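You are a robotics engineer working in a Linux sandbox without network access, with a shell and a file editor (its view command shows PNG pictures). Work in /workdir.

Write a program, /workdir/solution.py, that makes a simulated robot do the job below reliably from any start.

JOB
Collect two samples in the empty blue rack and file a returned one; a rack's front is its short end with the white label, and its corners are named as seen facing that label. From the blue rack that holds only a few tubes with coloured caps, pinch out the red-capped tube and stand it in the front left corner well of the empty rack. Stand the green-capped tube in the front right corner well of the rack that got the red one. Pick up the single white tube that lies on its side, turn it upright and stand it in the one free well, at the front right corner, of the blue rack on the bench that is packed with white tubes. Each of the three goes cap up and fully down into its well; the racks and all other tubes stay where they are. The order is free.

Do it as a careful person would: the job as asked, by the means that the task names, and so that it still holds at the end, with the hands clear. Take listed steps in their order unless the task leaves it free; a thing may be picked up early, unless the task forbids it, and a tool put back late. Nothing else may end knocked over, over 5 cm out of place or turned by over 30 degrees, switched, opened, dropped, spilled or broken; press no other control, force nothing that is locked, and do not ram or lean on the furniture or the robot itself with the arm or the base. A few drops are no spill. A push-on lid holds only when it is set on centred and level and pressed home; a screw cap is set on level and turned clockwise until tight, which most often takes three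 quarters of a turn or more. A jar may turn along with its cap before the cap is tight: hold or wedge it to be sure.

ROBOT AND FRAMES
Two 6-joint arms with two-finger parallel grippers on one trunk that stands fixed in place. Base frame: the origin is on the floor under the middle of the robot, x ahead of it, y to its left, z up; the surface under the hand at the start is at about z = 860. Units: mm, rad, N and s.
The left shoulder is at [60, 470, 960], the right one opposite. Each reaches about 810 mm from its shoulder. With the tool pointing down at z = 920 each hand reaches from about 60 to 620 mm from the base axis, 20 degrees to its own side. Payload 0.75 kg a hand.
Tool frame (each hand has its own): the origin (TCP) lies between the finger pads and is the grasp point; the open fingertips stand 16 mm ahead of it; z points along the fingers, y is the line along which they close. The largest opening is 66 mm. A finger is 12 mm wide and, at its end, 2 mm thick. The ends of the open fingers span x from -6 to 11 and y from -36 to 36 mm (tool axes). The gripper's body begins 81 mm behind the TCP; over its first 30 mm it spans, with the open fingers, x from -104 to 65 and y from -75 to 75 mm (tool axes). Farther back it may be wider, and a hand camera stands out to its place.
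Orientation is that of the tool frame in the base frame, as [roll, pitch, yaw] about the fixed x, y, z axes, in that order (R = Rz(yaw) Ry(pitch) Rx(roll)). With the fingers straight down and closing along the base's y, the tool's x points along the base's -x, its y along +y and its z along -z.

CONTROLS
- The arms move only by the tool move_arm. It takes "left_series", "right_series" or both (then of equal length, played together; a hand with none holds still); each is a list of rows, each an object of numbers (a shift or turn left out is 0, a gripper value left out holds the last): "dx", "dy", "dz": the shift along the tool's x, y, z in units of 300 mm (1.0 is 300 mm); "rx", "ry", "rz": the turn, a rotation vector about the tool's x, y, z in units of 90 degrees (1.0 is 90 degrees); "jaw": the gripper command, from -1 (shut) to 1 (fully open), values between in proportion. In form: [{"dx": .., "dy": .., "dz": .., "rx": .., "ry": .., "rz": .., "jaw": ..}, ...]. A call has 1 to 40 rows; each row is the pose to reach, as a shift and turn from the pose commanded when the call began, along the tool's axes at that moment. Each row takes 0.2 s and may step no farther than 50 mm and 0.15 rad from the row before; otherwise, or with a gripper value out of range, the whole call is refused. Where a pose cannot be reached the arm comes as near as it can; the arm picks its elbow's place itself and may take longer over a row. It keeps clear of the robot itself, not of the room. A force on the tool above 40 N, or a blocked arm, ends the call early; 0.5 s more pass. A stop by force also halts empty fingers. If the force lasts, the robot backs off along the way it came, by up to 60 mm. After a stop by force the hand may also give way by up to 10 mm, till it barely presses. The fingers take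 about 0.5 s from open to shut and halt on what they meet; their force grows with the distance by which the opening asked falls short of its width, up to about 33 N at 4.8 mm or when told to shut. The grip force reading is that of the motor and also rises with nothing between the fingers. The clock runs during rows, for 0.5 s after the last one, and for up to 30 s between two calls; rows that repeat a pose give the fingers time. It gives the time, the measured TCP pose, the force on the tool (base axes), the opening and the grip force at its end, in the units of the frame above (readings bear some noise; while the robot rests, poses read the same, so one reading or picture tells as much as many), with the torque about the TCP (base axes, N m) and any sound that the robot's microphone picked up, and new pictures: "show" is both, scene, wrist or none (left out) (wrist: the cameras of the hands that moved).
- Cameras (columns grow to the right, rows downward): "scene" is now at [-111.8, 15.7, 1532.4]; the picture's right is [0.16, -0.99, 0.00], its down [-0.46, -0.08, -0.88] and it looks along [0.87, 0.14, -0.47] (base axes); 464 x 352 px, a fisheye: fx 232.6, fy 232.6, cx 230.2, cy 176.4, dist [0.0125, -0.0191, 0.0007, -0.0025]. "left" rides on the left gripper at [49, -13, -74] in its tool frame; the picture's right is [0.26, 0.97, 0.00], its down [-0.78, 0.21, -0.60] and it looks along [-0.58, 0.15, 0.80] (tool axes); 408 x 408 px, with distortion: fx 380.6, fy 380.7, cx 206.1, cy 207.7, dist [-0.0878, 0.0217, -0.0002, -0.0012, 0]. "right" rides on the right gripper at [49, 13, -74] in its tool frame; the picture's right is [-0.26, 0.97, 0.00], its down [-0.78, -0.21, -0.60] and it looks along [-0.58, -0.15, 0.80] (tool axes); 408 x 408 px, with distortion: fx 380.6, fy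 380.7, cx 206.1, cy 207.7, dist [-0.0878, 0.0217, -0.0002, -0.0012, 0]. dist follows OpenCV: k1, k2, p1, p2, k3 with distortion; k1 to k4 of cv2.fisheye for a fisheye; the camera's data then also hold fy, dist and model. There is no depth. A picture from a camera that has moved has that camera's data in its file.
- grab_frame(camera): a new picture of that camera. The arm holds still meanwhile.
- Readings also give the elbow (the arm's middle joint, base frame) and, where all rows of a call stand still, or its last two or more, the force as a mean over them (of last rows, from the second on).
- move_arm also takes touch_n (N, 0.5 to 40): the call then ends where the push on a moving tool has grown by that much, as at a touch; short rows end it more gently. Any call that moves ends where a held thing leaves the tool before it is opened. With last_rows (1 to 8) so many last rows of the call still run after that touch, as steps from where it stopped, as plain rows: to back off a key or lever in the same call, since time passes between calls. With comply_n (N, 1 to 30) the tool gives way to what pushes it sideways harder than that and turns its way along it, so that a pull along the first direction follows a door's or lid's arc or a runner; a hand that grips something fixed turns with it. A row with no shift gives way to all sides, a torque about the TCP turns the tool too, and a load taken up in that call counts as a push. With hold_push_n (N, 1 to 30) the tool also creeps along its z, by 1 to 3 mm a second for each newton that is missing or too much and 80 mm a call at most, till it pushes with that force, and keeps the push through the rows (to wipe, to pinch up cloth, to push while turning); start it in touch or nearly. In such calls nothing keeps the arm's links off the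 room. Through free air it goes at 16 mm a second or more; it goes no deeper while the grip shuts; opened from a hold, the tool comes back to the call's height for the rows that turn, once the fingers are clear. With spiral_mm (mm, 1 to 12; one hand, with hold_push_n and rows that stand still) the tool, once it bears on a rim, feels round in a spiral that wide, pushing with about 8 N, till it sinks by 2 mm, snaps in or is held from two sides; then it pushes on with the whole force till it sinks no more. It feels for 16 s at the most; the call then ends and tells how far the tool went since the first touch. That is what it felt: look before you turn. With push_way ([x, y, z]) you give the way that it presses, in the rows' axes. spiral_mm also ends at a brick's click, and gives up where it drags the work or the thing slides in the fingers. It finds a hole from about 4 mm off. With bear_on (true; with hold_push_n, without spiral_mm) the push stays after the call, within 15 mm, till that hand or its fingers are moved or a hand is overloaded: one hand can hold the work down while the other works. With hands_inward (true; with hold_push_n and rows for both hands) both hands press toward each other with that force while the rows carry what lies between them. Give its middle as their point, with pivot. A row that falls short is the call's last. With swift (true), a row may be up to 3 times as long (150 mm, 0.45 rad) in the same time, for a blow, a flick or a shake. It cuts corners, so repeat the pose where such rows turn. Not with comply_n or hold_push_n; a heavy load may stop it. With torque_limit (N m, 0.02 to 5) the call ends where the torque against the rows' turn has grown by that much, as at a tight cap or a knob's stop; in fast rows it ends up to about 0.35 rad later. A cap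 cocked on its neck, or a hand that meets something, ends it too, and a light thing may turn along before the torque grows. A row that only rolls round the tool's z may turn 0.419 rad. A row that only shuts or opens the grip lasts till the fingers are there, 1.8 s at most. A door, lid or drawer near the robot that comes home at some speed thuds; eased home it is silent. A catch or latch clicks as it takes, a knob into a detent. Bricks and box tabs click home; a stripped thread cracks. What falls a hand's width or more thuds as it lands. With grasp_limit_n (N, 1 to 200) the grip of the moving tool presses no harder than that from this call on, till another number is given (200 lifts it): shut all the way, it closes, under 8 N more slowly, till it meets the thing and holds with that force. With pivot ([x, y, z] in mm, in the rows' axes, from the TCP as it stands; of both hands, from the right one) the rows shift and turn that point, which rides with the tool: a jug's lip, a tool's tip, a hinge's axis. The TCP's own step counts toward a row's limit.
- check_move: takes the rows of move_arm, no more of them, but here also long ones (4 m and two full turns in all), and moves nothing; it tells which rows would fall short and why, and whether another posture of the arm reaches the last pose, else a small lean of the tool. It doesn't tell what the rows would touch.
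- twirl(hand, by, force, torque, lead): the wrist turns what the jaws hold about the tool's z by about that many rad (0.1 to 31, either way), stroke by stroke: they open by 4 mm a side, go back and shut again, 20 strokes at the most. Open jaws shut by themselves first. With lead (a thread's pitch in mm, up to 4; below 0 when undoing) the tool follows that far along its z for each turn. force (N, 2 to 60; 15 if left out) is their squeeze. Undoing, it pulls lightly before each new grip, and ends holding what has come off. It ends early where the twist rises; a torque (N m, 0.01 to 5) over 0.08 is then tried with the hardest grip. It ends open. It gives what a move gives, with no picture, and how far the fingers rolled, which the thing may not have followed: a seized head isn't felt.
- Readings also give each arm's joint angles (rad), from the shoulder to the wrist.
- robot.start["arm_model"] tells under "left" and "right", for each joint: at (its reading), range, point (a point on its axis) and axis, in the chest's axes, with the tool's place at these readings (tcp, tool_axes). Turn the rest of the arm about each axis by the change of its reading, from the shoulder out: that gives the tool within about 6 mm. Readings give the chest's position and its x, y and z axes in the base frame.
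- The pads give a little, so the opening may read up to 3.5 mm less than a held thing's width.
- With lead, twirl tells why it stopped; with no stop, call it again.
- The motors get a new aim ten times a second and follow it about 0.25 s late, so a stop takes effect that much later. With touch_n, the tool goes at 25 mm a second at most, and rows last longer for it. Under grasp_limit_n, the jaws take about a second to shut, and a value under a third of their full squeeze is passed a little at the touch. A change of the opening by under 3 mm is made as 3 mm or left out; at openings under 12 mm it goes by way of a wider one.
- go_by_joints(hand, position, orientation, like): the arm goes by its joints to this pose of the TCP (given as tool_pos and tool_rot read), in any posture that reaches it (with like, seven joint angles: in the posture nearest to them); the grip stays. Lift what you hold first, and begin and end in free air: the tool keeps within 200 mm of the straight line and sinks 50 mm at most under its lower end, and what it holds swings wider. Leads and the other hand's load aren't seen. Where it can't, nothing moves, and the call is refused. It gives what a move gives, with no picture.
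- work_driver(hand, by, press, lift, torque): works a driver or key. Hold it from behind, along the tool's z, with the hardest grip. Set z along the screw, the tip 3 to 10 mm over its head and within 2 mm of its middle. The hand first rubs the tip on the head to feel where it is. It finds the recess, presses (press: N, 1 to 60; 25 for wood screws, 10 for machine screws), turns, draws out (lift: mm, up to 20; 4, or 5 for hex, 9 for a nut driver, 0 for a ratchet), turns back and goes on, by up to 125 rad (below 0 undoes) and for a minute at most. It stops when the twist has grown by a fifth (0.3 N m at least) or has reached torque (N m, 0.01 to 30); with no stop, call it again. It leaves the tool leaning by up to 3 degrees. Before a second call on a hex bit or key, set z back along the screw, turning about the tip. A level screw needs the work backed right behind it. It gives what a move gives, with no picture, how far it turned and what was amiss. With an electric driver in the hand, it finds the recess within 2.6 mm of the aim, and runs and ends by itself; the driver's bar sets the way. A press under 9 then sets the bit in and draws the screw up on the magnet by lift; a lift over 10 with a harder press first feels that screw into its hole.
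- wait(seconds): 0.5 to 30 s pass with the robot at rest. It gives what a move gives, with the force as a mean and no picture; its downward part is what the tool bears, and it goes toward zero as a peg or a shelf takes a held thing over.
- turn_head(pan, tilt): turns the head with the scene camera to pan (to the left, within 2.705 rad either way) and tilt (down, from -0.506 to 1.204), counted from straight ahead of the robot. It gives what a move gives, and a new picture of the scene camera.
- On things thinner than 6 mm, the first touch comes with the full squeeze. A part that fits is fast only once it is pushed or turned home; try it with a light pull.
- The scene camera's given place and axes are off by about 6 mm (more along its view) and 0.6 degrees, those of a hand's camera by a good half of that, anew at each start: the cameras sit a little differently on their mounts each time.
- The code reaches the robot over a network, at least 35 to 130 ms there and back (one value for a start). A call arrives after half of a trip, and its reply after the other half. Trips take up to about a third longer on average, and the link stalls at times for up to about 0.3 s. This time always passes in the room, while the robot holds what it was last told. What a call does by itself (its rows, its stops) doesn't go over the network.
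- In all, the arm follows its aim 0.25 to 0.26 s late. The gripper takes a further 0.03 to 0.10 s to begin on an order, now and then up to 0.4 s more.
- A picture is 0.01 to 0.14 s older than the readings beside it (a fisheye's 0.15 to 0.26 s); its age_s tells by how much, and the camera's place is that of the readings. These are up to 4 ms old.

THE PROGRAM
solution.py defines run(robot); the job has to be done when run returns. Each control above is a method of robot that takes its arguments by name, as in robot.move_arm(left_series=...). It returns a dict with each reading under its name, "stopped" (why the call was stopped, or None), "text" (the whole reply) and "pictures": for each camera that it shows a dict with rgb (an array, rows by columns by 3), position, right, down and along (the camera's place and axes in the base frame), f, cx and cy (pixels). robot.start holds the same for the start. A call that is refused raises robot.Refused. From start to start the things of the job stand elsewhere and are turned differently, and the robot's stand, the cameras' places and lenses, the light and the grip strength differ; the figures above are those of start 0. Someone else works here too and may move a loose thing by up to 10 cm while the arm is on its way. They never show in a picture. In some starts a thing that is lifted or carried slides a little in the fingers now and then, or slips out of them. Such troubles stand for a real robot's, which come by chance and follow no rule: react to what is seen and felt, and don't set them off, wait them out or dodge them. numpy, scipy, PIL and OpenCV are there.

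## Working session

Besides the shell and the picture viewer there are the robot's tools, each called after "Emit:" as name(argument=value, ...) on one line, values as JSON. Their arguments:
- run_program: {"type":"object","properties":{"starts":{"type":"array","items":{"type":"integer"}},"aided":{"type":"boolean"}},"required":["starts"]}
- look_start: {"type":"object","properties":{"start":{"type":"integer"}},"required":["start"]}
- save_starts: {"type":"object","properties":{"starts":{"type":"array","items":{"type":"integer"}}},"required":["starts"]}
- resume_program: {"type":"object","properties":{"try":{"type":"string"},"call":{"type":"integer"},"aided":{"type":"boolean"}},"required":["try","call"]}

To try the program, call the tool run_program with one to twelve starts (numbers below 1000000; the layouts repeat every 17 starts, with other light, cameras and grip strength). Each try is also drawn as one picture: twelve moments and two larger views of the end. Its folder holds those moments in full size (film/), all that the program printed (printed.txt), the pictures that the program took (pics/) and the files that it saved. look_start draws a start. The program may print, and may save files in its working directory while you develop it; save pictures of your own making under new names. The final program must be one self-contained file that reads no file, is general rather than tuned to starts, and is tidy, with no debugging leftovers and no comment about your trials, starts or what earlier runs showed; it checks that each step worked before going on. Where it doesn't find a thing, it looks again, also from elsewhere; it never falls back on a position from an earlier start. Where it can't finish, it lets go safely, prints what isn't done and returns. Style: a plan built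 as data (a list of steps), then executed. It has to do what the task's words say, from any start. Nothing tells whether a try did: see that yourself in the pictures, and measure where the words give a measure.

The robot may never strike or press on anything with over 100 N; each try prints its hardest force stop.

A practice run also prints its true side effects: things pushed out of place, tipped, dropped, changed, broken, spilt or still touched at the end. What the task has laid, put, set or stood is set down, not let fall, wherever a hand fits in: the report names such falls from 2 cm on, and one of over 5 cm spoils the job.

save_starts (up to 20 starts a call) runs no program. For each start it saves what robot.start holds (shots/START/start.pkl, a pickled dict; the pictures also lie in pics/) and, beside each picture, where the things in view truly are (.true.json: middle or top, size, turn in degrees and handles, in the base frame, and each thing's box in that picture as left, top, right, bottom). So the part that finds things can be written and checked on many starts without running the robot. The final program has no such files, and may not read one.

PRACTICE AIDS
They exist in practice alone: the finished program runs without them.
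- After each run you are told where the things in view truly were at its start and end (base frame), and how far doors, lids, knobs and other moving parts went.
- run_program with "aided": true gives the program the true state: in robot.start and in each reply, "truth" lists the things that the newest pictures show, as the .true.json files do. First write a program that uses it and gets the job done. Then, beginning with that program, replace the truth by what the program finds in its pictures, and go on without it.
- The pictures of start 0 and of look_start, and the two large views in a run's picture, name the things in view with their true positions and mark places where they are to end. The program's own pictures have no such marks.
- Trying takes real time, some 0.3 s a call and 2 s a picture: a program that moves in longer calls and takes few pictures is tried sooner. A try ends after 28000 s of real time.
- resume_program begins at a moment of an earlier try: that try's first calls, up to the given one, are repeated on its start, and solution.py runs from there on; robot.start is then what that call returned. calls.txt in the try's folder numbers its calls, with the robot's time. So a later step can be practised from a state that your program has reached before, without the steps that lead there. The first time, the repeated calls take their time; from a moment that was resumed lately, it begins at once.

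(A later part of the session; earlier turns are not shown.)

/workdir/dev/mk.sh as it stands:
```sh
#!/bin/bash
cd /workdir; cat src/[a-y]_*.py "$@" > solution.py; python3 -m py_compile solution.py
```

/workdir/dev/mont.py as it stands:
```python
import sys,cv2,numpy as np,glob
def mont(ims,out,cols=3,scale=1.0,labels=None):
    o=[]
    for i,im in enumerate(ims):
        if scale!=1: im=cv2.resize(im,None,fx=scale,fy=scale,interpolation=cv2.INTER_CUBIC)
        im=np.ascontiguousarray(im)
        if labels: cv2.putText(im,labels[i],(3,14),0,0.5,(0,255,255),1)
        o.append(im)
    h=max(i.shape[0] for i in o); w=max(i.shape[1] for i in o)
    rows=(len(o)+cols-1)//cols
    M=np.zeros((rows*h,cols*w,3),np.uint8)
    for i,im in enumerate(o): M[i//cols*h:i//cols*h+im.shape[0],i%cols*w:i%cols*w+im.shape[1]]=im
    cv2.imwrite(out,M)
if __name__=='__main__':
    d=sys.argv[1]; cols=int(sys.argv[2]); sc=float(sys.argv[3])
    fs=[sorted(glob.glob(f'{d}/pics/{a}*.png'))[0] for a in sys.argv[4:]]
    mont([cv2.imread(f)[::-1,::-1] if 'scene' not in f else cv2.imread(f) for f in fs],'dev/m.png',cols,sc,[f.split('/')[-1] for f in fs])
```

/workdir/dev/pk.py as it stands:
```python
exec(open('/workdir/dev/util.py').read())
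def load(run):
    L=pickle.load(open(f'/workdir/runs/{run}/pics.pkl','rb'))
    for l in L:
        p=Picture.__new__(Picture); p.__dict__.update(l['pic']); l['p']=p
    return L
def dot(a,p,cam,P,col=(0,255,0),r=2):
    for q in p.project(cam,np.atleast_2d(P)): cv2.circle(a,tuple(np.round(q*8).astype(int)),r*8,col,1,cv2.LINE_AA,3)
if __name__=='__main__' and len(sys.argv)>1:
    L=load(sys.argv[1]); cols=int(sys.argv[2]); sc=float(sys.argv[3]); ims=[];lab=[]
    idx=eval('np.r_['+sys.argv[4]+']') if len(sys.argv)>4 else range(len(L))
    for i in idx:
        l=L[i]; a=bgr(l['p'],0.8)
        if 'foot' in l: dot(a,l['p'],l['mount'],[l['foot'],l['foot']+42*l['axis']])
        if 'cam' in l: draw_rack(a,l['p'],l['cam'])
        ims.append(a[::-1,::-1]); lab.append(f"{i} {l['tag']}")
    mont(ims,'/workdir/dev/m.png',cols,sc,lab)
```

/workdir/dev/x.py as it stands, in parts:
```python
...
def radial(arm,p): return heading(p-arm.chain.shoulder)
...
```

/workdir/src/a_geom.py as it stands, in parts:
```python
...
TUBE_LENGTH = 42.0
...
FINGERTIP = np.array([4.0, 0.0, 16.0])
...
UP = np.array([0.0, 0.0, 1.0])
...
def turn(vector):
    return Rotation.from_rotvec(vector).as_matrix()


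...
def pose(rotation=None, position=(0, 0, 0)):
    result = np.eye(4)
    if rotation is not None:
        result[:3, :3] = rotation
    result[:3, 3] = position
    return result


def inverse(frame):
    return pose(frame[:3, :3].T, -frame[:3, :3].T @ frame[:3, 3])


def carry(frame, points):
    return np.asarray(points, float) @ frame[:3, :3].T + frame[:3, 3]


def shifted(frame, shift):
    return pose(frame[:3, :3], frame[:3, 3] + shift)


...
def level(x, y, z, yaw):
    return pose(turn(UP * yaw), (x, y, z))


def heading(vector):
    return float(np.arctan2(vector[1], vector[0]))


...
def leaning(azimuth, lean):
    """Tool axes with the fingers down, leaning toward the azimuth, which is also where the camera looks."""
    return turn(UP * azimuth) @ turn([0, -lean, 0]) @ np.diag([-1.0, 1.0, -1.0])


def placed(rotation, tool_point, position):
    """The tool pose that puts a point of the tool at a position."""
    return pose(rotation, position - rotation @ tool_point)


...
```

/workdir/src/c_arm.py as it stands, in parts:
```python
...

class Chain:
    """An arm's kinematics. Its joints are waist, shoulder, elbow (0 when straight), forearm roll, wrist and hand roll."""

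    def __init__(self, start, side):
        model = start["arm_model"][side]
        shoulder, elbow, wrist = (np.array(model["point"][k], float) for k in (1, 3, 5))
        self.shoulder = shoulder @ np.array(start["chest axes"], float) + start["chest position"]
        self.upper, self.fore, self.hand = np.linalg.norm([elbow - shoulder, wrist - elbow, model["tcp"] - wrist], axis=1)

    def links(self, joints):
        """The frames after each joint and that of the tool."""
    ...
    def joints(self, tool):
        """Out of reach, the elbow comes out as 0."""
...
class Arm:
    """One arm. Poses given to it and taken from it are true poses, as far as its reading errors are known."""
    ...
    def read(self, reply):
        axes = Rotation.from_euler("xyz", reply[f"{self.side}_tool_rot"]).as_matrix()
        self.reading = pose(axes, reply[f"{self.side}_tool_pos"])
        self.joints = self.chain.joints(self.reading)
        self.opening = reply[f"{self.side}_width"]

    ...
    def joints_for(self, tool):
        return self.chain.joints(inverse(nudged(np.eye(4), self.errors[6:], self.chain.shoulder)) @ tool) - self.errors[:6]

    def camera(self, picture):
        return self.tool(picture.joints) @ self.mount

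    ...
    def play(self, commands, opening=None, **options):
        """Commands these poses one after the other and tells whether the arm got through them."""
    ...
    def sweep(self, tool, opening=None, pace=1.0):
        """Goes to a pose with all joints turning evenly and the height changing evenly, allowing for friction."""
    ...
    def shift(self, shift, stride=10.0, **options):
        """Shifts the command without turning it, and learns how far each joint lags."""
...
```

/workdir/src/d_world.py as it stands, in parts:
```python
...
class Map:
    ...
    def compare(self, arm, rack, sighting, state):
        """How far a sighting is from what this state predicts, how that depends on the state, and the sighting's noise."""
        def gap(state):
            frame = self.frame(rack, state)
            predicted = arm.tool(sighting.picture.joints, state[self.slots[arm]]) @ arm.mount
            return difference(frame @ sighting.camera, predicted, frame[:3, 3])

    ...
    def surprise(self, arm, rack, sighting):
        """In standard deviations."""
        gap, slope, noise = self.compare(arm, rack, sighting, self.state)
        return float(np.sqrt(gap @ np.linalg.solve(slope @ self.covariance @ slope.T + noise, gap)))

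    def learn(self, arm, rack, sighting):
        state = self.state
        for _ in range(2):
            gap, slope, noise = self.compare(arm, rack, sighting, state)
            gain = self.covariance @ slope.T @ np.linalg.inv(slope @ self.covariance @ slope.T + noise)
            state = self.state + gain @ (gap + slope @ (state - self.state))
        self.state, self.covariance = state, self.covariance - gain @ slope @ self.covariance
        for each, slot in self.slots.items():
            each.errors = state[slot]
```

View /workdir/dev/m.png

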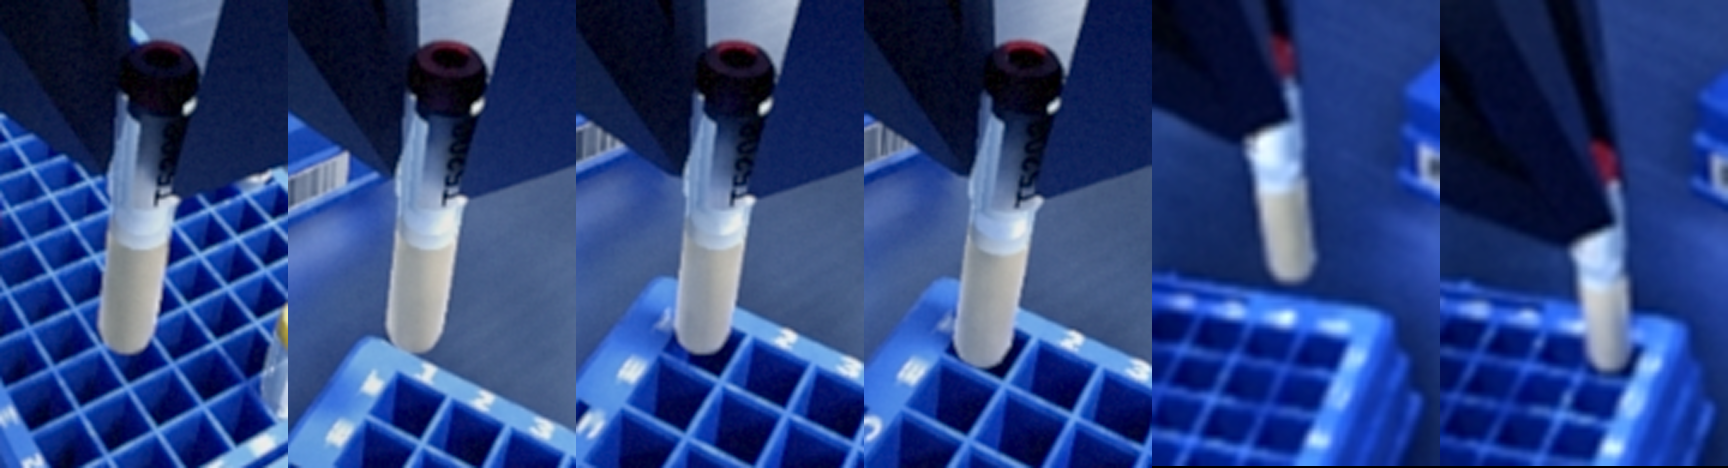

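```bash
cd /workdir; cat > dev/t14.py <<'E'
exec(open('/workdir/dev/util.py').read())
st=pickle.load(open(f'shots/0/start.pkl','rb'))
def tq(K,q,r,side):
    F=K.links(q); ax=np.array([F[k][:3,2 if z else 1] for k,z in enumerate((1,0,0,1,0,1))]); P=np.array([F[k][:3,3] for k in range(6)])
    return np.cross(ax,(F[-1][:3,3]-P)/1000)@r[side+'_wrist_force']+ax@r[side+'_wrist_torque']
if __name__=='__main__':
  for run,sl in (('005',slice(7,30)),('005',slice(68,98))):
    L=pickle.load(open(f'runs/{run}_start0/log.pkl','rb')); K=Chain(st,'left'); q0=None; print(run)
    for l in L[sl]:
        r=l['reply']; side='left'
        q=K.joints(pose(Rotation.from_euler('xyz',r[side+'_tool_rot']).as_matrix(),r[side+'_tool_pos'])); qc=K.joints(pose(l['cmd'][1],l['cmd'][0]))
        if q0 is None: q0=qc
        print(l['tag'],((qc-q0)*1e3).round(1)[[1,2,4]],((q-q0)*1e3).round(1)[[1,2,4]],'e',((q-qc)*1e3).round(1)[[1,2,4]],'tq',tq(K,q,r,side)[[1,2,4]].round(2))
E
python3 dev/t14.py
```

```text
005
j4 0 [0. 0. 0.] [-3.6  1.   6.5] e [-3.6  1.   6.5] tq [0.48 2.46 2.18]
j4 1 [-0. -0.  1.] [-3.3  0.6  6.5] e [-3.3  0.6  5.5] tq [-0.38  1.28  1.54]
j4 2 [-0. -0.  2.] [-2.9 -0.9  7.7] e [-2.9 -0.9  5.7] tq [2.83 6.96 4.85]
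j4 3 [-0. -0.  3.] [-3.9  0.7  5. ] e [-3.9  0.7  2. ] tq [1.06 4.04 3.09]
j4 4 [-0. -0.  4.] [-2.8 -0.5  5.1] e [-2.8 -0.5  1.1] tq [0.53 2.24 1.76]
j4 5 [-0. -0.  5.] [-2.4 -1.1  5.4] e [-2.4 -1.1  0.4] tq [0.83 2.47 1.83]
j4 6 [-0. -0.  6.] [-2.6 -0.4  4.9] e [-2.6 -0.4 -1.1] tq [-0.82  0.05  0.48]
j4 7 [-0. -0.  7.] [-2.6 -0.1  4.6] e [-2.6 -0.1 -2.4] tq [-0.39  0.43  0.61]
j4 8 [-0. -0.  8.] [-1.1 -2.   7. ] e [-1.1 -2.  -1. ] tq [-3.26 -4.1  -1.97]
j4 9 [-0. -0.  9.] [-2.1  1.   5. ] e [-2.1  1.  -4. ] tq [-2.91 -3.93 -1.97]
j4 10 [-0. -0. 10.] [-2.7  1.5 12. ] e [-2.7  1.5  2. ] tq [2.93 6.11 3.94]
j4 11 [-0. -0. 11.] [-2.6 -0.5 14.9] e [-2.6 -0.5  3.9] tq [0.21 1.71 1.5 ]
j4 12 [-0. -0. 12.] [-2.6 -0.5 14.9] e [-2.6 -0.5  2.9] tq [0.14 1.7  1.52]
j4 13 [-0. -0. 13.] [-2.2 -0.9 14.9] e [-2.2 -0.9  1.9] tq [0.12 1.44 1.31]
j4 14 [-0. -0. 14.] [-2.2 -0.6 14.6] e [-2.2 -0.6  0.6] tq [-1.4  -0.58  0.27]
j4 15 [-0. -0. 15.] [-2.4  0.1 14.1] e [-2.4  0.1 -0.9] tq [-0.87 -0.08  0.45]
j4 16 [-0. -0. 16.] [-2.4  0.4 13.8] e [-2.4  0.4 -2.3] tq [-0.86 -0.13  0.41]
j4 17 [-0. -0. 17.] [-2.3  0.7 13.4] e [-2.3  0.7 -3.6] tq [-1.26 -0.4   0.35]
j4 18 [-0. -0. 18.] [-2.6  3.8 10.6] e [-2.6  3.8 -7.4] tq [-3.   -4.06 -2.03]
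j4 19 [-0. -0. 19.] [-1.5 -3.8 28.1] e [-1.5 -3.8  9.1] tq [1.93 5.48 3.91]
j4 20 [-0. -0. 20.] [-1.2 -4.4 28.4] e [-1.2 -4.4  8.4] tq [-0.65  0.21  0.67]
j4 21 [-0. -0. 21.] [-1.1 -4.2 28.1] e [-1.1 -4.2  7.1] tq [-0.84  0.15  0.73]
j4 22 [-0. -0. 22.] [-1.1 -3.9 27.8] e [-1.1 -3.9  5.8] tq [-1.23 -0.1   0.66]
005
rad 0 [0. 0. 0.] [  5.4 -10.9   5.4] e [  5.4 -10.9   5.4] tq [1.15 2.81 1.79]
rad 1 [ 1.3 -2.3  1. ] [ 4.7 -9.8  4.9] e [ 3.4 -7.6  4. ] tq [1.28 3.64 2.49]
rad 2 [ 2.6 -4.5  1.9] [  5.1 -10.5   5.2] e [ 2.5 -5.9  3.3] tq [1.41 3.51 2.29]
rad 3 [ 3.9 -6.8  2.9] [  5.5 -11.1   5.4] e [ 1.5 -4.3  2.6] tq [1.35 3.5  2.34]
rad 4 [ 5.2 -9.1  3.8] [  6.5 -13.3   8.6] e [ 1.3 -4.2  4.7] tq [2.28 5.26 3.49]
rad 5 [  6.6 -11.4   4.8] [  5.2 -14.7   9.3] e [-1.3 -3.3  4.5] tq [3.05 7.11 4.82]
rad 6 [  7.9 -13.6   5.8] [  5.8 -16.   10.1] e [-2.1 -2.4  4.3] tq [2.78 6.58 4.47]
rad 7 [  9.2 -15.9   6.7] [  6.1 -16.9  10.6] e [-3.1 -1.   3.9] tq [1.95 5.89 4.25]
rad 8 [ 10.5 -18.2   7.7] [  6.7 -18.3  11.4] e [-3.8 -0.1  3.7] tq [2.31 5.71 3.93]
rad 9 [ 11.9 -20.6   8.7] [  7.1 -19.2  12. ] e [-4.8  1.3  3.3] tq [2.15 5.5  3.82]
rad 10 [ 13.2 -22.9   9.7] [  8.5 -20.1  11.4] e [-4.7  2.8  1.7] tq [2.85 7.04 4.9 ]
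rad 11 [ 14.5 -25.2  10.7] [  9.1 -21.5  12.2] e [-5.4  3.7  1.5] tq [2.56 6.5  4.55]
rad 12 [ 15.9 -27.5  11.7] [ 10.2 -21.7  11.3] e [-5.6  5.8 -0.3] tq [3.09 7.09 4.85]
rad 13 [ 17.2 -29.9  12.6] [ 11.1 -24.6  13.3] e [-6.1  5.3  0.6] tq [2.84 7.05 4.89]
rad 14 [ 18.5 -32.2  13.6] [ 12.8 -26.5  13.5] e [-5.7  5.7 -0.1] tq [3.72 7.62 5.08]
rad 15 [ 19.9 -34.5  14.6] [ 16.1 -33.   16.7] e [-3.8  1.6  2. ] tq [3.03 7.22 5.  ]
rad 16 [ 21.2 -36.9  15.6] [ 16.7 -34.4  17.4] e [-4.5  2.5  1.8] tq [0.57 2.99 2.48]
rad 17 [ 22.6 -39.3  16.7] [ 18.5 -39.2  19.5] e [-4.1  0.1  2.9] tq [3.43 7.32 4.89]
rad 18 [ 24.  -41.6  17.7] [ 20.8 -42.5  20.6] e [-3.2 -0.9  2.9] tq [3.09 7.22 5.  ]
rad 19 [ 25.3 -44.   18.7] [ 21.1 -43.5  21.2] e [-4.2  0.5  2.5] tq [3.01 6.95 4.78]
rad 20 [ 26.7 -46.4  19.7] [ 24.1 -48.4  23.1] e [-2.5 -2.   3.4] tq [2.97 6.94 4.82]
rad 21 [ 28.  -48.8  20.7] [ 25.1 -50.5  24.2] e [-2.9 -1.7  3.4] tq [3.12 7.16 4.98]
rad 22 [ 29.4 -51.2  21.7] [ 26.1 -54.9  27.6] e [-3.3 -3.7  5.8] tq [3.42 7.51 5.16]
rad 23 [ 30.8 -53.6  22.8] [ 26.2 -55.3  26.8] e [-4.5 -1.7  4.1] tq [2.67 6.52 4.59]
rad 24 [ 32.2 -56.   23.8] [ 26.6 -56.2  27.4] e [-5.6 -0.2  3.6] tq [2.46 6.27 4.48]
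rad 25 [ 33.5 -58.4  24.8] [ 26.9 -56.1  27. ] e [-6.6  2.3  2.1] tq [2.88 6.85 4.79]
rad 26 [ 34.9 -60.8  25.9] [ 27.5 -57.5  27.8] e [-7.4  3.3  1.9] tq [2.77 6.68 4.69]
rad 27 [ 36.3 -63.2  26.9] [ 33.  -65.4  32.2] e [-3.3 -2.2  5.3] tq [3.08 7.16 5.02]
rad 28 [ 37.7 -65.7  28. ] [ 33.4 -66.4  32.8] e [-4.3 -0.7  4.9] tq [2.   5.29 3.89]
rad 29 [ 39.1 -68.1  29. ] [ 37.1 -71.5  34.3] e [-2.  -3.4  5.3] tq [2.88 7.16 5.12]
```

```bash
cd /workdir; cat > dev/e8.py <<'E'
def run(robot):
    L=Arm(robot,'left'); R=Arm(robot,'right'); a=L; LOG=[]
    foot=np.array([10,0,47.0])
    def log(tag): LOG.append(dict(tag=tag,q=a.joints,cmd=a.command,tip=carry(a.reading,foot),F=a.last['left_wrist_force']))
    for k,(g,lean) in enumerate((([400,40,920],0.35),([330,90,920],0.15))):
        g=np.array(g,float); az=radial(a,g); side=np.array([-np.sin(az),np.cos(az),0]); out=np.array([np.cos(az),np.sin(az),0])
        a.sweep(placed(leaning(az,lean),foot,g+UP*30+side*6))
        top=a.command
        for step in (1,2,4):
            a.play([top]*2); a.shift(-UP*22-side*6,stride=8); log((k,'step',step,0))
            for i in range(16//step): a.shift(-UP*step); log((k,'step',step,i+1))
            a.shift(UP*20)
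        for rep in range(8):
            off=out*0.3*(rep//2)+side*0.3*(rep//2)
            a.play([shifted(top,off)]*2); a.shift(-UP*28-side*6,stride=8); log((k,'rep',rep,0))
            a.shift(-UP*5); log((k,'rep',rep,1))
            a.shift(UP*15)
    pickle.dump(LOG,open('log.pkl','wb'))
E
dev/mk.sh dev/x.py dev/e8.py
```

```text
(no output)
```

Emit:
run_program(starts=[2], aided=true)

```text
start 2: the program ran to its end; ended at 130 s after 140 calls; force stops 0; side effects: none; picture: runs/012_start2/film.png
truly, at the start (base frame, mm): empty rack well a1 top [396.0, 6.0, 862.0], turned 113.0 degrees; green capped tube middle [470.0, -31.0, 881.0], turned -90.0 degrees; empty rack well h1 top [371.0, 63.0, 862.0], turned 113.0 degrees; stray tube middle [360.0, 179.0, 864.0], turned -90.0 degrees; full rack well h1 top [320.0, -201.0, 862.0], turned -90.0 degrees; sample tube middle [321.0, -139.0, 883.0], turned 135.0 degrees; sample tube middle [321.0, -148.0, 883.0], turned 90.0 degrees; sample tube middle [330.0, -138.0, 883.0], turned 180.0 degrees; sample tube middle [320.0, -157.0, 883.0], turned 0.0 degrees; sample tube middle [329.0, -148.0, 883.0], turned 45.0 degrees; sample tube middle [338.0, -138.0, 883.0], turned -90.0 degrees; sample tube middle [321.0, -166.0, 883.0], turned 135.0 degrees; sample tube middle [329.0, -157.0, 883.0], turned 45.0 degrees; sample tube middle [338.0, -147.0, 883.0], turned -45.0 degrees; sample tube middle [330.0, -166.0, 883.0], turned 135.0 degrees; sample tube middle [320.0, -175.0, 883.0], turned 0.0 degrees
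truly, at the end (base frame, mm): empty rack well a1 top [396.0, 6.0, 862.0], turned 113.0 degrees; green capped tube middle [470.0, -31.0, 881.0], turned -90.0 degrees; empty rack well h1 top [371.0, 63.0, 862.0], turned 113.0 degrees; stray tube middle [360.0, 179.0, 864.0], turned -90.0 degrees; full rack well h1 top [320.0, -201.0, 862.0], turned -90.0 degrees; empty tube rack middle [338.0, 15.0, 872.0], turned 113.0 degrees; tube cap middle [470.0, -31.0, 902.0], turned -90.0 degrees; sample tube middle [321.0, -139.0, 883.0], turned 135.0 degrees; sample tube middle [321.0, -148.0, 883.0], turned 90.0 degrees; sample tube middle [330.0, -138.0, 883.0], turned 180.0 degrees; sample tube middle [320.0, -157.0, 883.0], turned 0.0 degrees; sample tube middle [329.0, -148.0, 883.0], turned 45.0 degrees; sample tube middle [338.0, -138.0, 883.0], turned -90.0 degrees; sample tube middle [321.0, -166.0, 883.0], turned 135.0 degrees; sample tube middle [329.0, -157.0, 883.0], turned 45.0 degrees; sample tube middle [338.0, -147.0, 883.0], turned -45.0 degrees
```

```bash
cd /workdir; cat > dev/t15.py <<'E'
exec(open('/workdir/dev/util.py').read())
st=pickle.load(open(f'shots/2/start.pkl','rb')); K=Chain(st,'left')
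L=pickle.load(open(sorted(glob.glob('runs/*_start2/log.pkl'))[-1],'rb'))
for l in L:
    g=np.array([[400,40,920],[330,90,920]][l['tag'][0]],float); az=heading(g-K.shoulder); B=turn(UP*az)
    c=carry(l['cmd'],[10,0,47]); 
    print(*l['tag'],'tip',((l['tip']-g)@B).round(1),'err',((l['tip']-c)@B).round(1),'e',((l['q']-K.joints(l['cmd']))*1e3).round().astype(int))
E
python3 dev/t15.py
```

```text
0 step 1 0 tip [ 4.7 -0.3 13.7] err [1.  2.4 6.9] e [ 4 -9 -6  1  4  4]
0 step 1 1 tip [ 5.3 -0.9 12.7] err [1.7 1.8 6.9] e [  3  -7 -10   2   5   2]
0 step 1 2 tip [ 5.3 -1.  12.4] err [1.6 1.7 7.6] e [  2  -7 -11   2   7   2]
0 step 1 3 tip [ 4.8 -0.8 10.8] err [1.1 1.9 7. ] e [ 3 -9 -6  2  4  2]
0 step 1 4 tip [ 4.5 -0.6  9. ] err [0.8 2.1 6.1] e [ 3 -6 -9  1  8  3]
0 step 1 5 tip [ 4.7 -0.7  8.8] err [1.  2.  6.9] e [  3  -6 -12   2  11   3]
0 step 1 6 tip [ 4.9 -1.7  7.7] err [1.2 1.  6.8] e [ 1 -7 -9  2  8  0]
0 step 1 7 tip [ 4.3 -1.5  6.3] err [0.6 1.2 6.4] e [ 1 -7 -8  2  9  1]
0 step 1 8 tip [ 4.4 -1.6  6. ] err [0.7 1.1 7.1] e [  1  -7 -10   2  11   0]
0 step 1 9 tip [ 5.  -1.6  5.7] err [1.3 1.  7.9] e [ 1 -9 -9  3  7 -1]
0 step 1 10 tip [ 5.  -1.7  4.8] err [1.3 1.  7.9] e [  0  -7 -13   4  11  -1]
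0 step 1 11 tip [ 5.6 -1.6  4.1] err [1.9 1.1 8.3] e [  0  -8 -12   4   8  -2]
0 step 1 12 tip [ 4.8 -1.5  2.2] err [1.1 1.1 7.3] e [  1  -8 -10   4   9  -1]
0 step 1 13 tip [ 5.1 -1.5  1.8] err [1.4 1.2 8. ] e [  0  -9 -10   5   8  -2]
0 step 1 14 tip [ 5.7 -1.8  1.1] err [2.  0.9 8.3] e [  0  -8 -12   5   8  -3]
0 step 1 15 tip [ 5.7 -1.8 -0.4] err [2.  0.9 7.7] e [  0  -4 -17   5  14  -3]
0 step 1 16 tip [ 5.8 -1.8 -0.9] err [2.1 0.9 8.2] e [  0  -6 -16   5  12  -3]
0 step 2 0 tip [ 4.4 -0.4  7.3] err [0.7 2.3 0.4] e [  4   6 -12   1  10   3]
0 step 2 1 tip [ 4.8 -1.   6.3] err [1.1 1.7 1.4] e [  2   3 -10   3   7   1]
0 step 2 2 tip [ 4.4 -1.2  4.8] err [0.7 1.5 1.9] e [ 1  2 -9  3  7  0]
0 step 2 3 tip [ 4.1 -1.3  2.5] err [0.4 1.4 1.6] e [ 1  1 -6  3  6  0]
0 step 2 4 tip [ 4.6 -1.4  2. ] err [0.9 1.3 3.1] e [  1   0 -10   4   8   0]
0 step 2 5 tip [ 4.6 -1.4  1. ] err [0.9 1.3 4.1] e [ 1 -3 -9  3  7  0]
0 step 2 6 tip [ 4.7 -1.5 -0.9] err [1.  1.2 4.2] e [ 1 -3 -8  3  6  0]
0 step 2 7 tip [ 4.4 -1.6 -3.2] err [0.8 1.  3.9] e [ 1 -4 -6  4  5 -1]
0 step 2 8 tip [ 4.4 -1.6 -3.5] err [0.8 1.  5.6] e [  1  -5 -10   4  10  -1]
0 step 4 0 tip [ 4.7 -1.4  8.5] err [1.  1.3 1.7] e [  1   4 -13   2  11   1]
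0 step 4 1 tip [ 4.5 -1.4  5.1] err [0.8 1.3 2.2] e [  1   2 -10   2   9   1]
0 step 4 2 tip [ 4.1 -1.5  1.7] err [0.4 1.2 2.8] e [ 1  0 -9  2  9  1]
0 step 4 3 tip [ 5.3 -1.5  1.2] err [1.7 1.2 6.3] e [  1  -2 -17   3  14   0]
0 step 4 4 tip [ 4.7 -1.4 -2.7] err [1.  1.2 6.4] e [  1  -6 -10   2   9   1]
0 rep 0 0 tip [ 4.8 -1.3  4.1] err [1.1 1.3 3.2] e [  2   1 -11   2   9   1]
0 rep 0 1 tip [ 5.3 -2.   1.2] err [1.6 0.7 5.3] e [  0  -1 -14   4  11  -2]
0 rep 1 0 tip [ 5.5 -1.6  5.1] err [1.8 1.  4.2] e [  0   2 -16   4  11  -1]
0 rep 1 1 tip [ 5.5 -2.1  2.2] err [1.8 0.6 6.3] e [  0  -2 -18   4  14  -2]
0 rep 2 0 tip [ 5.1 -0.1  4.8] err [1.1 2.3 3.9] e [  3  -1 -10   3   7   2]
0 rep 2 1 tip [ 6.1 -0.9  2.9] err [2.1 1.5 7. ] e [  2  -3 -18   2  14   1]
0 rep 3 0 tip [ 4.9 -0.6  3.6] err [0.9 1.8 2.7] e [ 3  0 -9  2  7  2]
0 rep 3 1 tip [ 5.3 -1.2  0.6] err [1.3 1.1 4.7] e [  1  -2 -11   2   8   1]
0 rep 4 0 tip [ 5.4 -0.3  5.5] err [1.1 1.8 4.6] e [  2   0 -14   3  13   1]
0 rep 4 1 tip [ 5.6 -0.5  2.2] err [1.3 1.6 6.3] e [  1  -3 -15   4  13  -1]
0 rep 5 0 tip [ 4.7 -0.6  3.8] err [0.4 1.5 2.9] e [ 1  0 -9  3 10  0]
0 rep 5 1 tip [ 5.6 -0.7  1.2] err [1.3 1.4 5.3] e [ 2 -4 -9  2  7  1]
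0 rep 6 0 tip [ 6.1 -0.4  6. ] err [1.5 1.4 5.1] e [  2  -1 -14   2  10   1]
0 rep 6 1 tip [ 6.7 -0.2  3.3] err [2.1 1.5 7.4] e [  2  -4 -16   2  11   2]
0 rep 7 0 tip [ 6.2 -0.1  5.9] err [1.6 1.6 5. ] e [  2  -1 -14   2  10   2]
0 rep 7 1 tip [ 6.2 -0.9  2.4] err [1.6 0.8 6.5] e [  0  -4 -14   4  11  -1]
1 step 1 0 tip [-2.6 -0.9 10.7] err [ 0.7  1.7 -4.7] e [  1  17 -10   6   7  -1]
1 step 1 1 tip [-2.2 -1.1 10.3] err [ 1.1  1.5 -4.1] e [  0  16 -10   6   7  -1]
1 step 1 2 tip [-2.9 -1.   8.9] err [ 0.4  1.6 -4.5] e [ 0 15 -9  6  7 -1]
1 step 1 3 tip [-2.7 -1.1  8.4] err [ 0.6  1.5 -4. ] e [ 0 14 -8  6  6 -1]
1 step 1 4 tip [-2.6 -1.5  7.3] err [ 0.7  1.1 -4.1] e [-1 14 -7  6  5 -2]
1 step 1 5 tip [-2.6 -1.5  6.8] err [ 0.7  1.1 -3.6] e [ 0 13 -9  6  6  0]
1 step 1 6 tip [-2.3 -1.4  6.8] err [ 1.   1.2 -2.6] e [  0  12 -10   6   7   0]
1 step 1 7 tip [-2.4 -1.4  6. ] err [ 0.9  1.2 -2.4] e [ 0 10 -8  6  4  0]
1 step 1 8 tip [-2.2 -1.5  5.8] err [ 1.1  1.1 -1.6] e [ -1  10 -10   6   7   0]
1 step 1 9 tip [-2.  -1.6  5. ] err [ 1.3  1.  -1.5] e [-1  9 -9  6  5  0]
1 step 1 10 tip [-1.9 -1.6  4.6] err [ 1.3  0.9 -0.9] e [ -1   9 -11   6   7   0]
1 step 1 11 tip [-2.1 -1.7  3.6] err [ 1.1  0.8 -0.9] e [ -1   8 -10   6   7  -1]
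1 step 1 12 tip [-2.4 -1.7  2.8] err [ 0.9  0.9 -0.7] e [-1  8 -9  6  7  0]
1 step 1 13 tip [-2.4 -1.8  1.7] err [ 0.9  0.8 -0.8] e [-1  7 -8  6  5 -1]
1 step 1 14 tip [-2.5 -1.8  1.4] err [ 0.8  0.8 -0.1] e [-1  6 -9  6  7 -1]
1 step 1 15 tip [-2.1 -1.9  1. ] err [1.2 0.7 0.5] e [ -1   5 -10   6   7  -1]
1 step 1 16 tip [-2.2 -2.   0.8] err [1.1 0.6 1.3] e [ -2   4 -11   6   9  -1]
1 step 2 0 tip [-3.  -0.2 12. ] err [ 0.3  2.4 -3.4] e [ 1 12 -7  7  6  2]
1 step 2 1 tip [-2.7 -0.9 10.5] err [ 0.6  1.7 -2.9] e [ 1 11 -7  5  5  2]
1 step 2 2 tip [-2.5 -1.1  9. ] err [ 0.8  1.5 -2.5] e [ 0  8 -4  5  1  1]
1 step 2 3 tip [-3.  -0.9  7.2] err [ 0.3  1.6 -2.2] e [ 1  8 -5  5  4  1]
1 step 2 4 tip [-3.3 -1.4  5.8] err [ 0.   1.2 -1.6] e [ 0  6 -4  6  4  0]
1 step 2 5 tip [-3.2 -1.3  4.2] err [ 0.   1.3 -1.3] e [ 0  4 -2  6  2  1]
1 step 2 6 tip [-3.2 -1.3  3.1] err [ 0.   1.3 -0.4] e [ 0  4 -5  6  5  1]
1 step 2 7 tip [-2.5 -1.3  2.7] err [0.8 1.2 1.2] e [ 0  2 -7  6  5  0]
1 step 2 8 tip [-2.4 -1.5  1. ] err [0.9 1.1 1.5] e [ 0  0 -6  6  3  0]
1 step 4 0 tip [-2.1 -0.3 13.9] err [ 1.2  2.3 -1.5] e [  1  11 -11   8   7   0]
1 step 4 1 tip [-2.9 -0.5  9.6] err [ 0.4  2.1 -1.8] e [ 1  8 -7  8  5  0]
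1 step 4 2 tip [-2.5 -0.8  6.9] err [ 0.8  1.8 -0.6] e [ 0  5 -5  8  3  0]
1 step 4 3 tip [-2.6 -1.1  4.3] err [0.7 1.4 0.8] e [-1  2 -5  8  4 -1]
1 step 4 4 tip [-2.7 -1.   1.4] err [0.6 1.6 1.9] e [-1 -1 -5  8  4 -1]
1 rep 0 0 tip [-3.3 -0.9  8.1] err [ 0.   1.7 -1.4] e [ 0  5 -3  7  3 -2]
1 rep 0 1 tip [-3.4 -1.9  4.1] err [-0.2  0.6 -0.4] e [-2  2 -2  7  3 -4]
1 rep 1 0 tip [-2.8 -0.6  9.3] err [ 0.5  1.9 -0.2] e [ 0  5 -7  8  6  0]
1 rep 1 1 tip [-2.5 -0.6  6.4] err [0.8 2.  1.9] e [ 0  1 -8  8  7  0]
1 rep 2 0 tip [-1.2 -1.3 11.8] err [1.8 1.  2.3] e [ -1   3 -12   6   7  -2]
1 rep 2 1 tip [-2.4 -1.3  7. ] err [0.6 0.9 2.5] e [-1 -1 -7  6  6 -3]
1 rep 3 0 tip [-2.3 -1.4 10.4] err [0.6 0.9 0.9] e [-1  3 -8  6  7 -2]
1 rep 3 1 tip [-2.6 -1.4  6.2] err [0.4 0.9 1.7] e [-1 -1 -5  6  5  0]
1 rep 4 0 tip [-1.9 -0.9 11. ] err [0.8 1.1 1.5] e [ 0  1 -7  6  5  0]
1 rep 4 1 tip [-1.8 -0.8  7.7] err [0.9 1.2 3.2] e [-1 -1 -9  8  7 -2]
1 rep 5 0 tip [-1.5  0.2 12. ] err [1.2 2.2 2.5] e [  1   1 -10   7   7   1]
1 rep 5 1 tip [-0.4 -0.1  9.6] err [2.3 1.9 5.1] e [  0  -2 -13   8   8   0]
1 rep 6 0 tip [-0.6 -0.4 13.1] err [1.8 1.3 3.6] e [  0   0 -11   6   7  -2]
1 rep 6 1 tip [-0.2 -0.7  9.8] err [2.2 1.  5.3] e [ -1  -3 -12   6   7   0]
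1 rep 7 0 tip [-1.6 -0.  12.1] err [0.8 1.6 2.6] e [ 0  0 -9  8  8 -3]
1 rep 7 1 tip [-1.2 -0.8  8.8] err [1.2 0.9 4.3] e [-1 -4 -8  6  5  0]
```

```bash
cd /workdir
python3 - <<'E'
s=open('/workdir/src/c_arm.py').read()
s=s.replace('''    def camera(self, picture):''','''    def strain(self, tool):
        """How awkward a pose is for the arm: about 1 when it is near a limit, far more beyond."""
        _, shoulder, elbow, forearm, wrist, roll = self.joints_for(tool)
        excess = np.array([(1.05 - elbow) / 0.3, (elbow - 2.3) / 0.3, (shoulder - 1.1) / 0.2, (0.7 - wrist) / 0.3,
                           (wrist - 1.85) / 0.2, (abs(forearm) - 1.0) / 0.8, (abs(roll) - 2.3) / 0.5])
        return float((np.maximum(excess, 0) ** 3).sum() + 0.1 * forearm ** 2 + 0.02 * roll ** 2)

    def bulk(self, tool):
        """Balls (centre, radius) that cover the hand behind its fingers and the forearm."""
        links = self.chain.links(self.joints_for(tool))
        forearm = np.linspace(links[2][:3, 3], links[3][:3, 3], 5)
        return np.r_[np.c_[carry(tool, HAND_BALLS[:, :3]), HAND_BALLS[:, 3]], np.c_[forearm, np.full(5, 45.0)]]

    def camera(self, picture):''')
s=s.replace('''class Chain:''','''HAND_BALLS = np.array([(x, y, z, 25.0) for x in (-79, -40, 0, 40) for y in (-50, -17, 17, 50) for z in (-106, -135)]
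                      + [(49, 0, -85, 28), (0, 0, -170, 55), (0, -35, -60, 25), (0, 35, -60, 25)])


def gap(balls, others):
    distances = np.linalg.norm(balls[:, None, :3] - others[:, :3], axis=2)
    return float((distances - balls[:, 3:] - others[:, 3]).min())


def shortfall(value, wanted, scale):
    return max(0.0, (wanted - value) / scale) ** 2


class Chain:''')
open('/workdir/src/c_arm.py','w').write(s)
s=open('/workdir/src/d_world.py').read()
s=s.replace('def gap(state)','def misfit(state)').replace('gap(state','misfit(state').replace('gap, slope','misfit, slope').replace('(gap @','(misfit @').replace('noise, gap)','noise, misfit)').replace('(gap + slope','(misfit + slope')
open('/workdir/src/d_world.py','w').write(s)
E
cat > dev/t16.py <<'E'
exec(open('/workdir/dev/util.py').read())
class Rb: start=pickle.load(open('shots/2/start.pkl','rb'))
L,R=Arm(Rb,'left'),Arm(Rb,'right')
def upright(azimuth,lean,depth):
    """tube frame in the tool frame"""
    return inverse(placed(leaning(0,lean),FINGERTIP,UP*(TUBE_LENGTH-depth)))
for lie,picklean in (((410,179),0.15),((360,129),0.15),((410,229),0.0),((410,129),0.3)):
    tube=pose(turn([np.pi/2,0,0]),[lie[0],lie[1]+21,863.7])
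    tool=placed(leaning(-np.pi/2,picklean),FINGERTIP,carry(tube,[0,0,13])-UP*3)
    held=inverse(tool)@tube
    print('pick',L.joints_for(tool),L.strain(tool))
    for lam in (0.1,0.25):
        take=upright(0,lam,7)
        def poses(x):
            t=pose(turn(UP*x[3])@turn([x[4],0,0]),x[:3]*100)
            return t@level(0,0,0,x[5])@inverse(held), t@level(0,0,0,x[6])@inverse(take)
        def cost(x):
            g,r=poses(x); bg,br=L.bulk(g),R.bulk(r); low=min((b[:,2]-b[:,3]).min() for b in (bg,br))
            return L.strain(g)+R.strain(r)+shortfall(gap(bg,br),45,10)+shortfall(low,935,10)+shortfall(x[2]*100,935,10)+((x[:3]*100-[*lie,900])**2).sum()/150**2
        t0=time.time()
        for r0 in (np.pi/2,0,np.pi,-np.pi/2):
            o=minimize(cost,[lie[0]/100-.3,lie[1]/100-.5,9.6,0,0.9,0,r0],method='BFGS',options=dict(maxiter=25)); g,r=poses(o.x)
            print(' ',lam,round(o.fun,2),o.x,'gap',round(gap(L.bulk(g),R.bulk(r))),L.joints_for(g),R.joints_for(r),round(time.time()-t0,1))
E
python3 dev/t16.py
```

```text
pick [-0.63  0.58  1.48 -0.14  1.    1.01] 0.022677428819412253
  0.1 0.35 [ 3.96  1.49  9.35  0.06  1.03 -0.68 -0.3 ] gap 55 [-0.44  0.83  1.07 -0.86  1.66  1.33] [0.89 0.89 0.97 1.   0.64 0.54] 0.5
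  0.1 0.33 [ 3.95  1.5   9.35  0.09  1.06  0.11 -0.21] gap 52 [-0.6   0.33  1.72 -0.7   0.68  1.33] [0.88 0.9  0.98 1.09 0.65 0.35] 0.8
  0.1 0.38 [ 3.85  1.4   9.35 -0.9   0.81 -0.05  2.83] gap 53 [-0.49  0.84  1.03 -0.79  1.74  2.06] [ 1.19  0.83  0.95 -0.52  0.62 -0.47] 1.1
  0.1 0.45 [ 3.95  1.46  9.45 -0.1   1.04  0.23 -1.8 ] gap 45 [-0.6   0.31  1.73 -0.77  0.67  1.54] [0.91 0.85 0.98 0.85 0.65 2.27] 1.3
  0.25 0.4 [ 3.94  1.43  9.35  0.22  0.9  -0.61  0.25] gap 64 [-0.41  0.69  1.34 -1.01  1.41  1.46] [ 0.89  0.88  0.95  0.92  0.64 -0.04] 0.3
  0.25 0.37 [ 3.9   1.39  9.35  0.13  0.93 -0.61 -0.36] gap 55 [-0.43  0.73  1.26 -0.96  1.49  1.44] [0.94 0.84 0.96 0.6  0.62 0.93] 0.6
  0.25 0.43 [ 3.9   1.44  9.35 -0.49  0.8  -0.35  3.  ] gap 46 [-0.46  0.86  1.03 -0.86  1.74  1.79] [ 0.98  0.83  0.96  0.57  0.62 -1.98] 0.8
  0.25 1.66 [ 3.77  1.24  9.55 -0.12  1.18  0.28 -1.95] gap 35 [-0.74  0.3   1.67 -0.43  0.66  1.18] [0.89 0.75 1.13 0.95 0.67 2.31] 1.3
pick [-0.79  0.57  1.5  -0.13  0.97  0.84] 0.01588321540015053
  0.1 0.26 [ 3.64  1.3   9.35  0.01  0.84 -0.52 -0.27] gap 53 [-0.47  0.67  1.38 -1.    1.43  1.59] [0.96 0.78 1.03 0.6  0.65 0.91] 0.3
  0.1 0.26 [ 3.64  1.31  9.35  0.03  0.84 -0.51 -0.18] gap 54 [-0.47  0.65  1.4  -1.    1.4   1.59] [0.96 0.79 1.03 0.62 0.66 0.79] 0.5
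  0.1 0.26 [ 3.55  1.34  9.35 -0.77  0.79 -0.27  3.69] gap 48 [-0.54  0.85  1.04 -0.8   1.81  1.93] [ 1.19  0.77  1.   -0.29  0.66 -1.59] 0.7
  0.1 0.44 [ 3.6   1.24  9.35  0.16  1.03 -0.   -1.57] gap 41 [-0.68  0.32  1.75 -0.76  0.67  1.25] [0.87 0.84 1.03 0.96 0.84 1.77] 1.1
  0.25 0.27 [ 3.64  1.31  9.39  0.15  0.86 -0.61 -0.39] gap 55 [-0.46  0.66  1.41 -1.04  1.41  1.52] [0.98 0.78 1.   0.48 0.67 1.05] 0.3
  0.25 0.26 [ 3.63  1.29  9.35  0.13  0.94 -0.63 -0.71] gap 50 [-0.48  0.69  1.34 -0.97  1.45  1.43] [0.96 0.78 1.03 0.56 0.67 1.31] 0.7
  0.25 0.26 [ 3.57  1.18  9.35 -1.09  0.78  0.06  3.42] gap 45 [-0.55  0.83  1.07 -0.82  1.73  2.16] [ 1.21  0.75  1.04 -0.4   0.68 -0.99] 0.9
  0.25 4.58 [ 3.3   0.79  9.6   0.    0.9   0.   -1.57] gap 25 [-0.74  0.33  1.71 -0.95  0.73  1.44] [0.96 0.62 1.14 0.47 0.88 2.32] 1.7
pick [-0.6   0.55  1.52  0.    1.07  0.98] 0.019029793695773855
  0.1 1.74 [ 3.81  1.7   9.35 -0.    0.98 -0.04  1.53] gap 34 [-0.53  0.37  1.63 -0.66  0.96  1.39] [ 0.92  0.91  0.95  1.12  0.62 -1.34] 0.9
  0.1 1.18 [ 3.78  1.68  9.35  0.1   1.05  0.05 -0.04] gap 37 [-0.62  0.31  1.68 -0.49  0.82  1.13] [0.92 0.91 0.95 1.08 0.62 0.21] 1.8
  0.1 1.35 [ 3.64  1.62  9.58 -0.54  0.8   0.01  2.9 ] gap 37 [-0.47  0.47  1.47 -0.8   1.35  1.89] [ 1.12  0.81  0.9   0.05  0.61 -1.31] 2.1
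  0.1 5.85 [ 3.77  1.65  9.39 -0.06  1.05 -0.01 -1.58] gap 22 [-0.58  0.37  1.59 -0.55  0.98  1.31] [0.95 0.88 0.95 0.84 0.62 2.06] 2.5
  0.25 0.59 [ 3.78  1.66  9.35  0.19  0.88 -0.48  0.7 ] gap 45 [-0.43  0.56  1.45 -0.84  1.32  1.43] [ 0.92  0.91  0.94  1.07  0.61 -0.56] 0.2
  0.25 0.54 [ 3.8   1.66  9.35  0.25  1.04 -0.4   0.01] gap 45 [-0.49  0.52  1.44 -0.7   1.24  1.19] [0.91 0.92 0.95 1.1  0.61 0.06] 0.5
  0.25 43.57 [ 3.94  2.02  9.71 -0.89  0.34  0.1   2.82] gap 45 [-0.27  0.78  1.21 -1.03  1.87  2.19] [ 1.11  1.22  0.    0.05  1.44 -0.87] 1.0
  0.25 59.19 [ 3.8   1.79  9.6   0.    0.9   0.   -1.57] gap 6 [-0.49  0.29  1.68 -0.73  0.96  1.45] [0.99 1.25 0.   0.35 1.34 2.58] 1.5
pick [-0.66  0.62  1.43 -0.3   0.92  1.07] 0.03175584408255869
  0.1 0.3 [ 4.11  1.24  9.35  0.03  1.   -0.44 -0.47] gap 68 [-0.44  0.73  1.26 -1.    1.37  1.5 ] [0.85 0.85 1.01 0.93 0.66 0.76] 0.3
  0.1 0.3 [ 4.11  1.24  9.35  0.03  0.99 -0.45 -0.49] gap 68 [-0.44  0.74  1.25 -1.    1.38  1.5 ] [0.85 0.85 1.01 0.91 0.66 0.79] 0.5
  0.1 0.33 [ 3.96  1.23  9.42 -0.95  0.86  0.11  3.52] gap 68 [-0.47  0.86  1.04 -0.93  1.69  2.14] [ 1.18  0.79  0.99 -0.54  0.65 -1.11] 0.7
  0.1 0.32 [ 4.09  1.21  9.41 -0.05  0.96 -0.52 -0.86] gap 68 [-0.44  0.83  1.11 -1.01  1.55  1.49] [0.88 0.82 1.01 0.74 0.65 1.38] 1.0
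  0.25 0.37 [ 4.03  1.21  9.37  0.34  1.02 -0.44 -0.02] gap 74 [-0.47  0.57  1.52 -1.1   1.07  1.41] [0.8  0.89 0.97 1.1  0.78 0.  ] 0.7
  0.25 0.29 [ 4.08  1.21  9.35  0.08  1.04 -0.54 -0.81] gap 64 [-0.45  0.77  1.2  -0.98  1.43  1.4 ] [0.88 0.83 1.01 0.72 0.65 1.26] 1.0
  0.25 0.33 [ 3.97  1.21  9.4  -1.13  0.9   0.25  3.53] gap 65 [-0.47  0.86  1.03 -0.91  1.7   2.28] [ 1.18  0.8   0.99 -0.53  0.64 -1.01] 1.2
  0.25 0.33 [ 4.08  1.22  9.35 -0.05  1.14  0.04 -1.53] gap 44 [-0.56  0.48  1.54 -0.83  0.87  1.53] [0.86 0.83 1.02 0.83 0.69 1.96] 1.4
```

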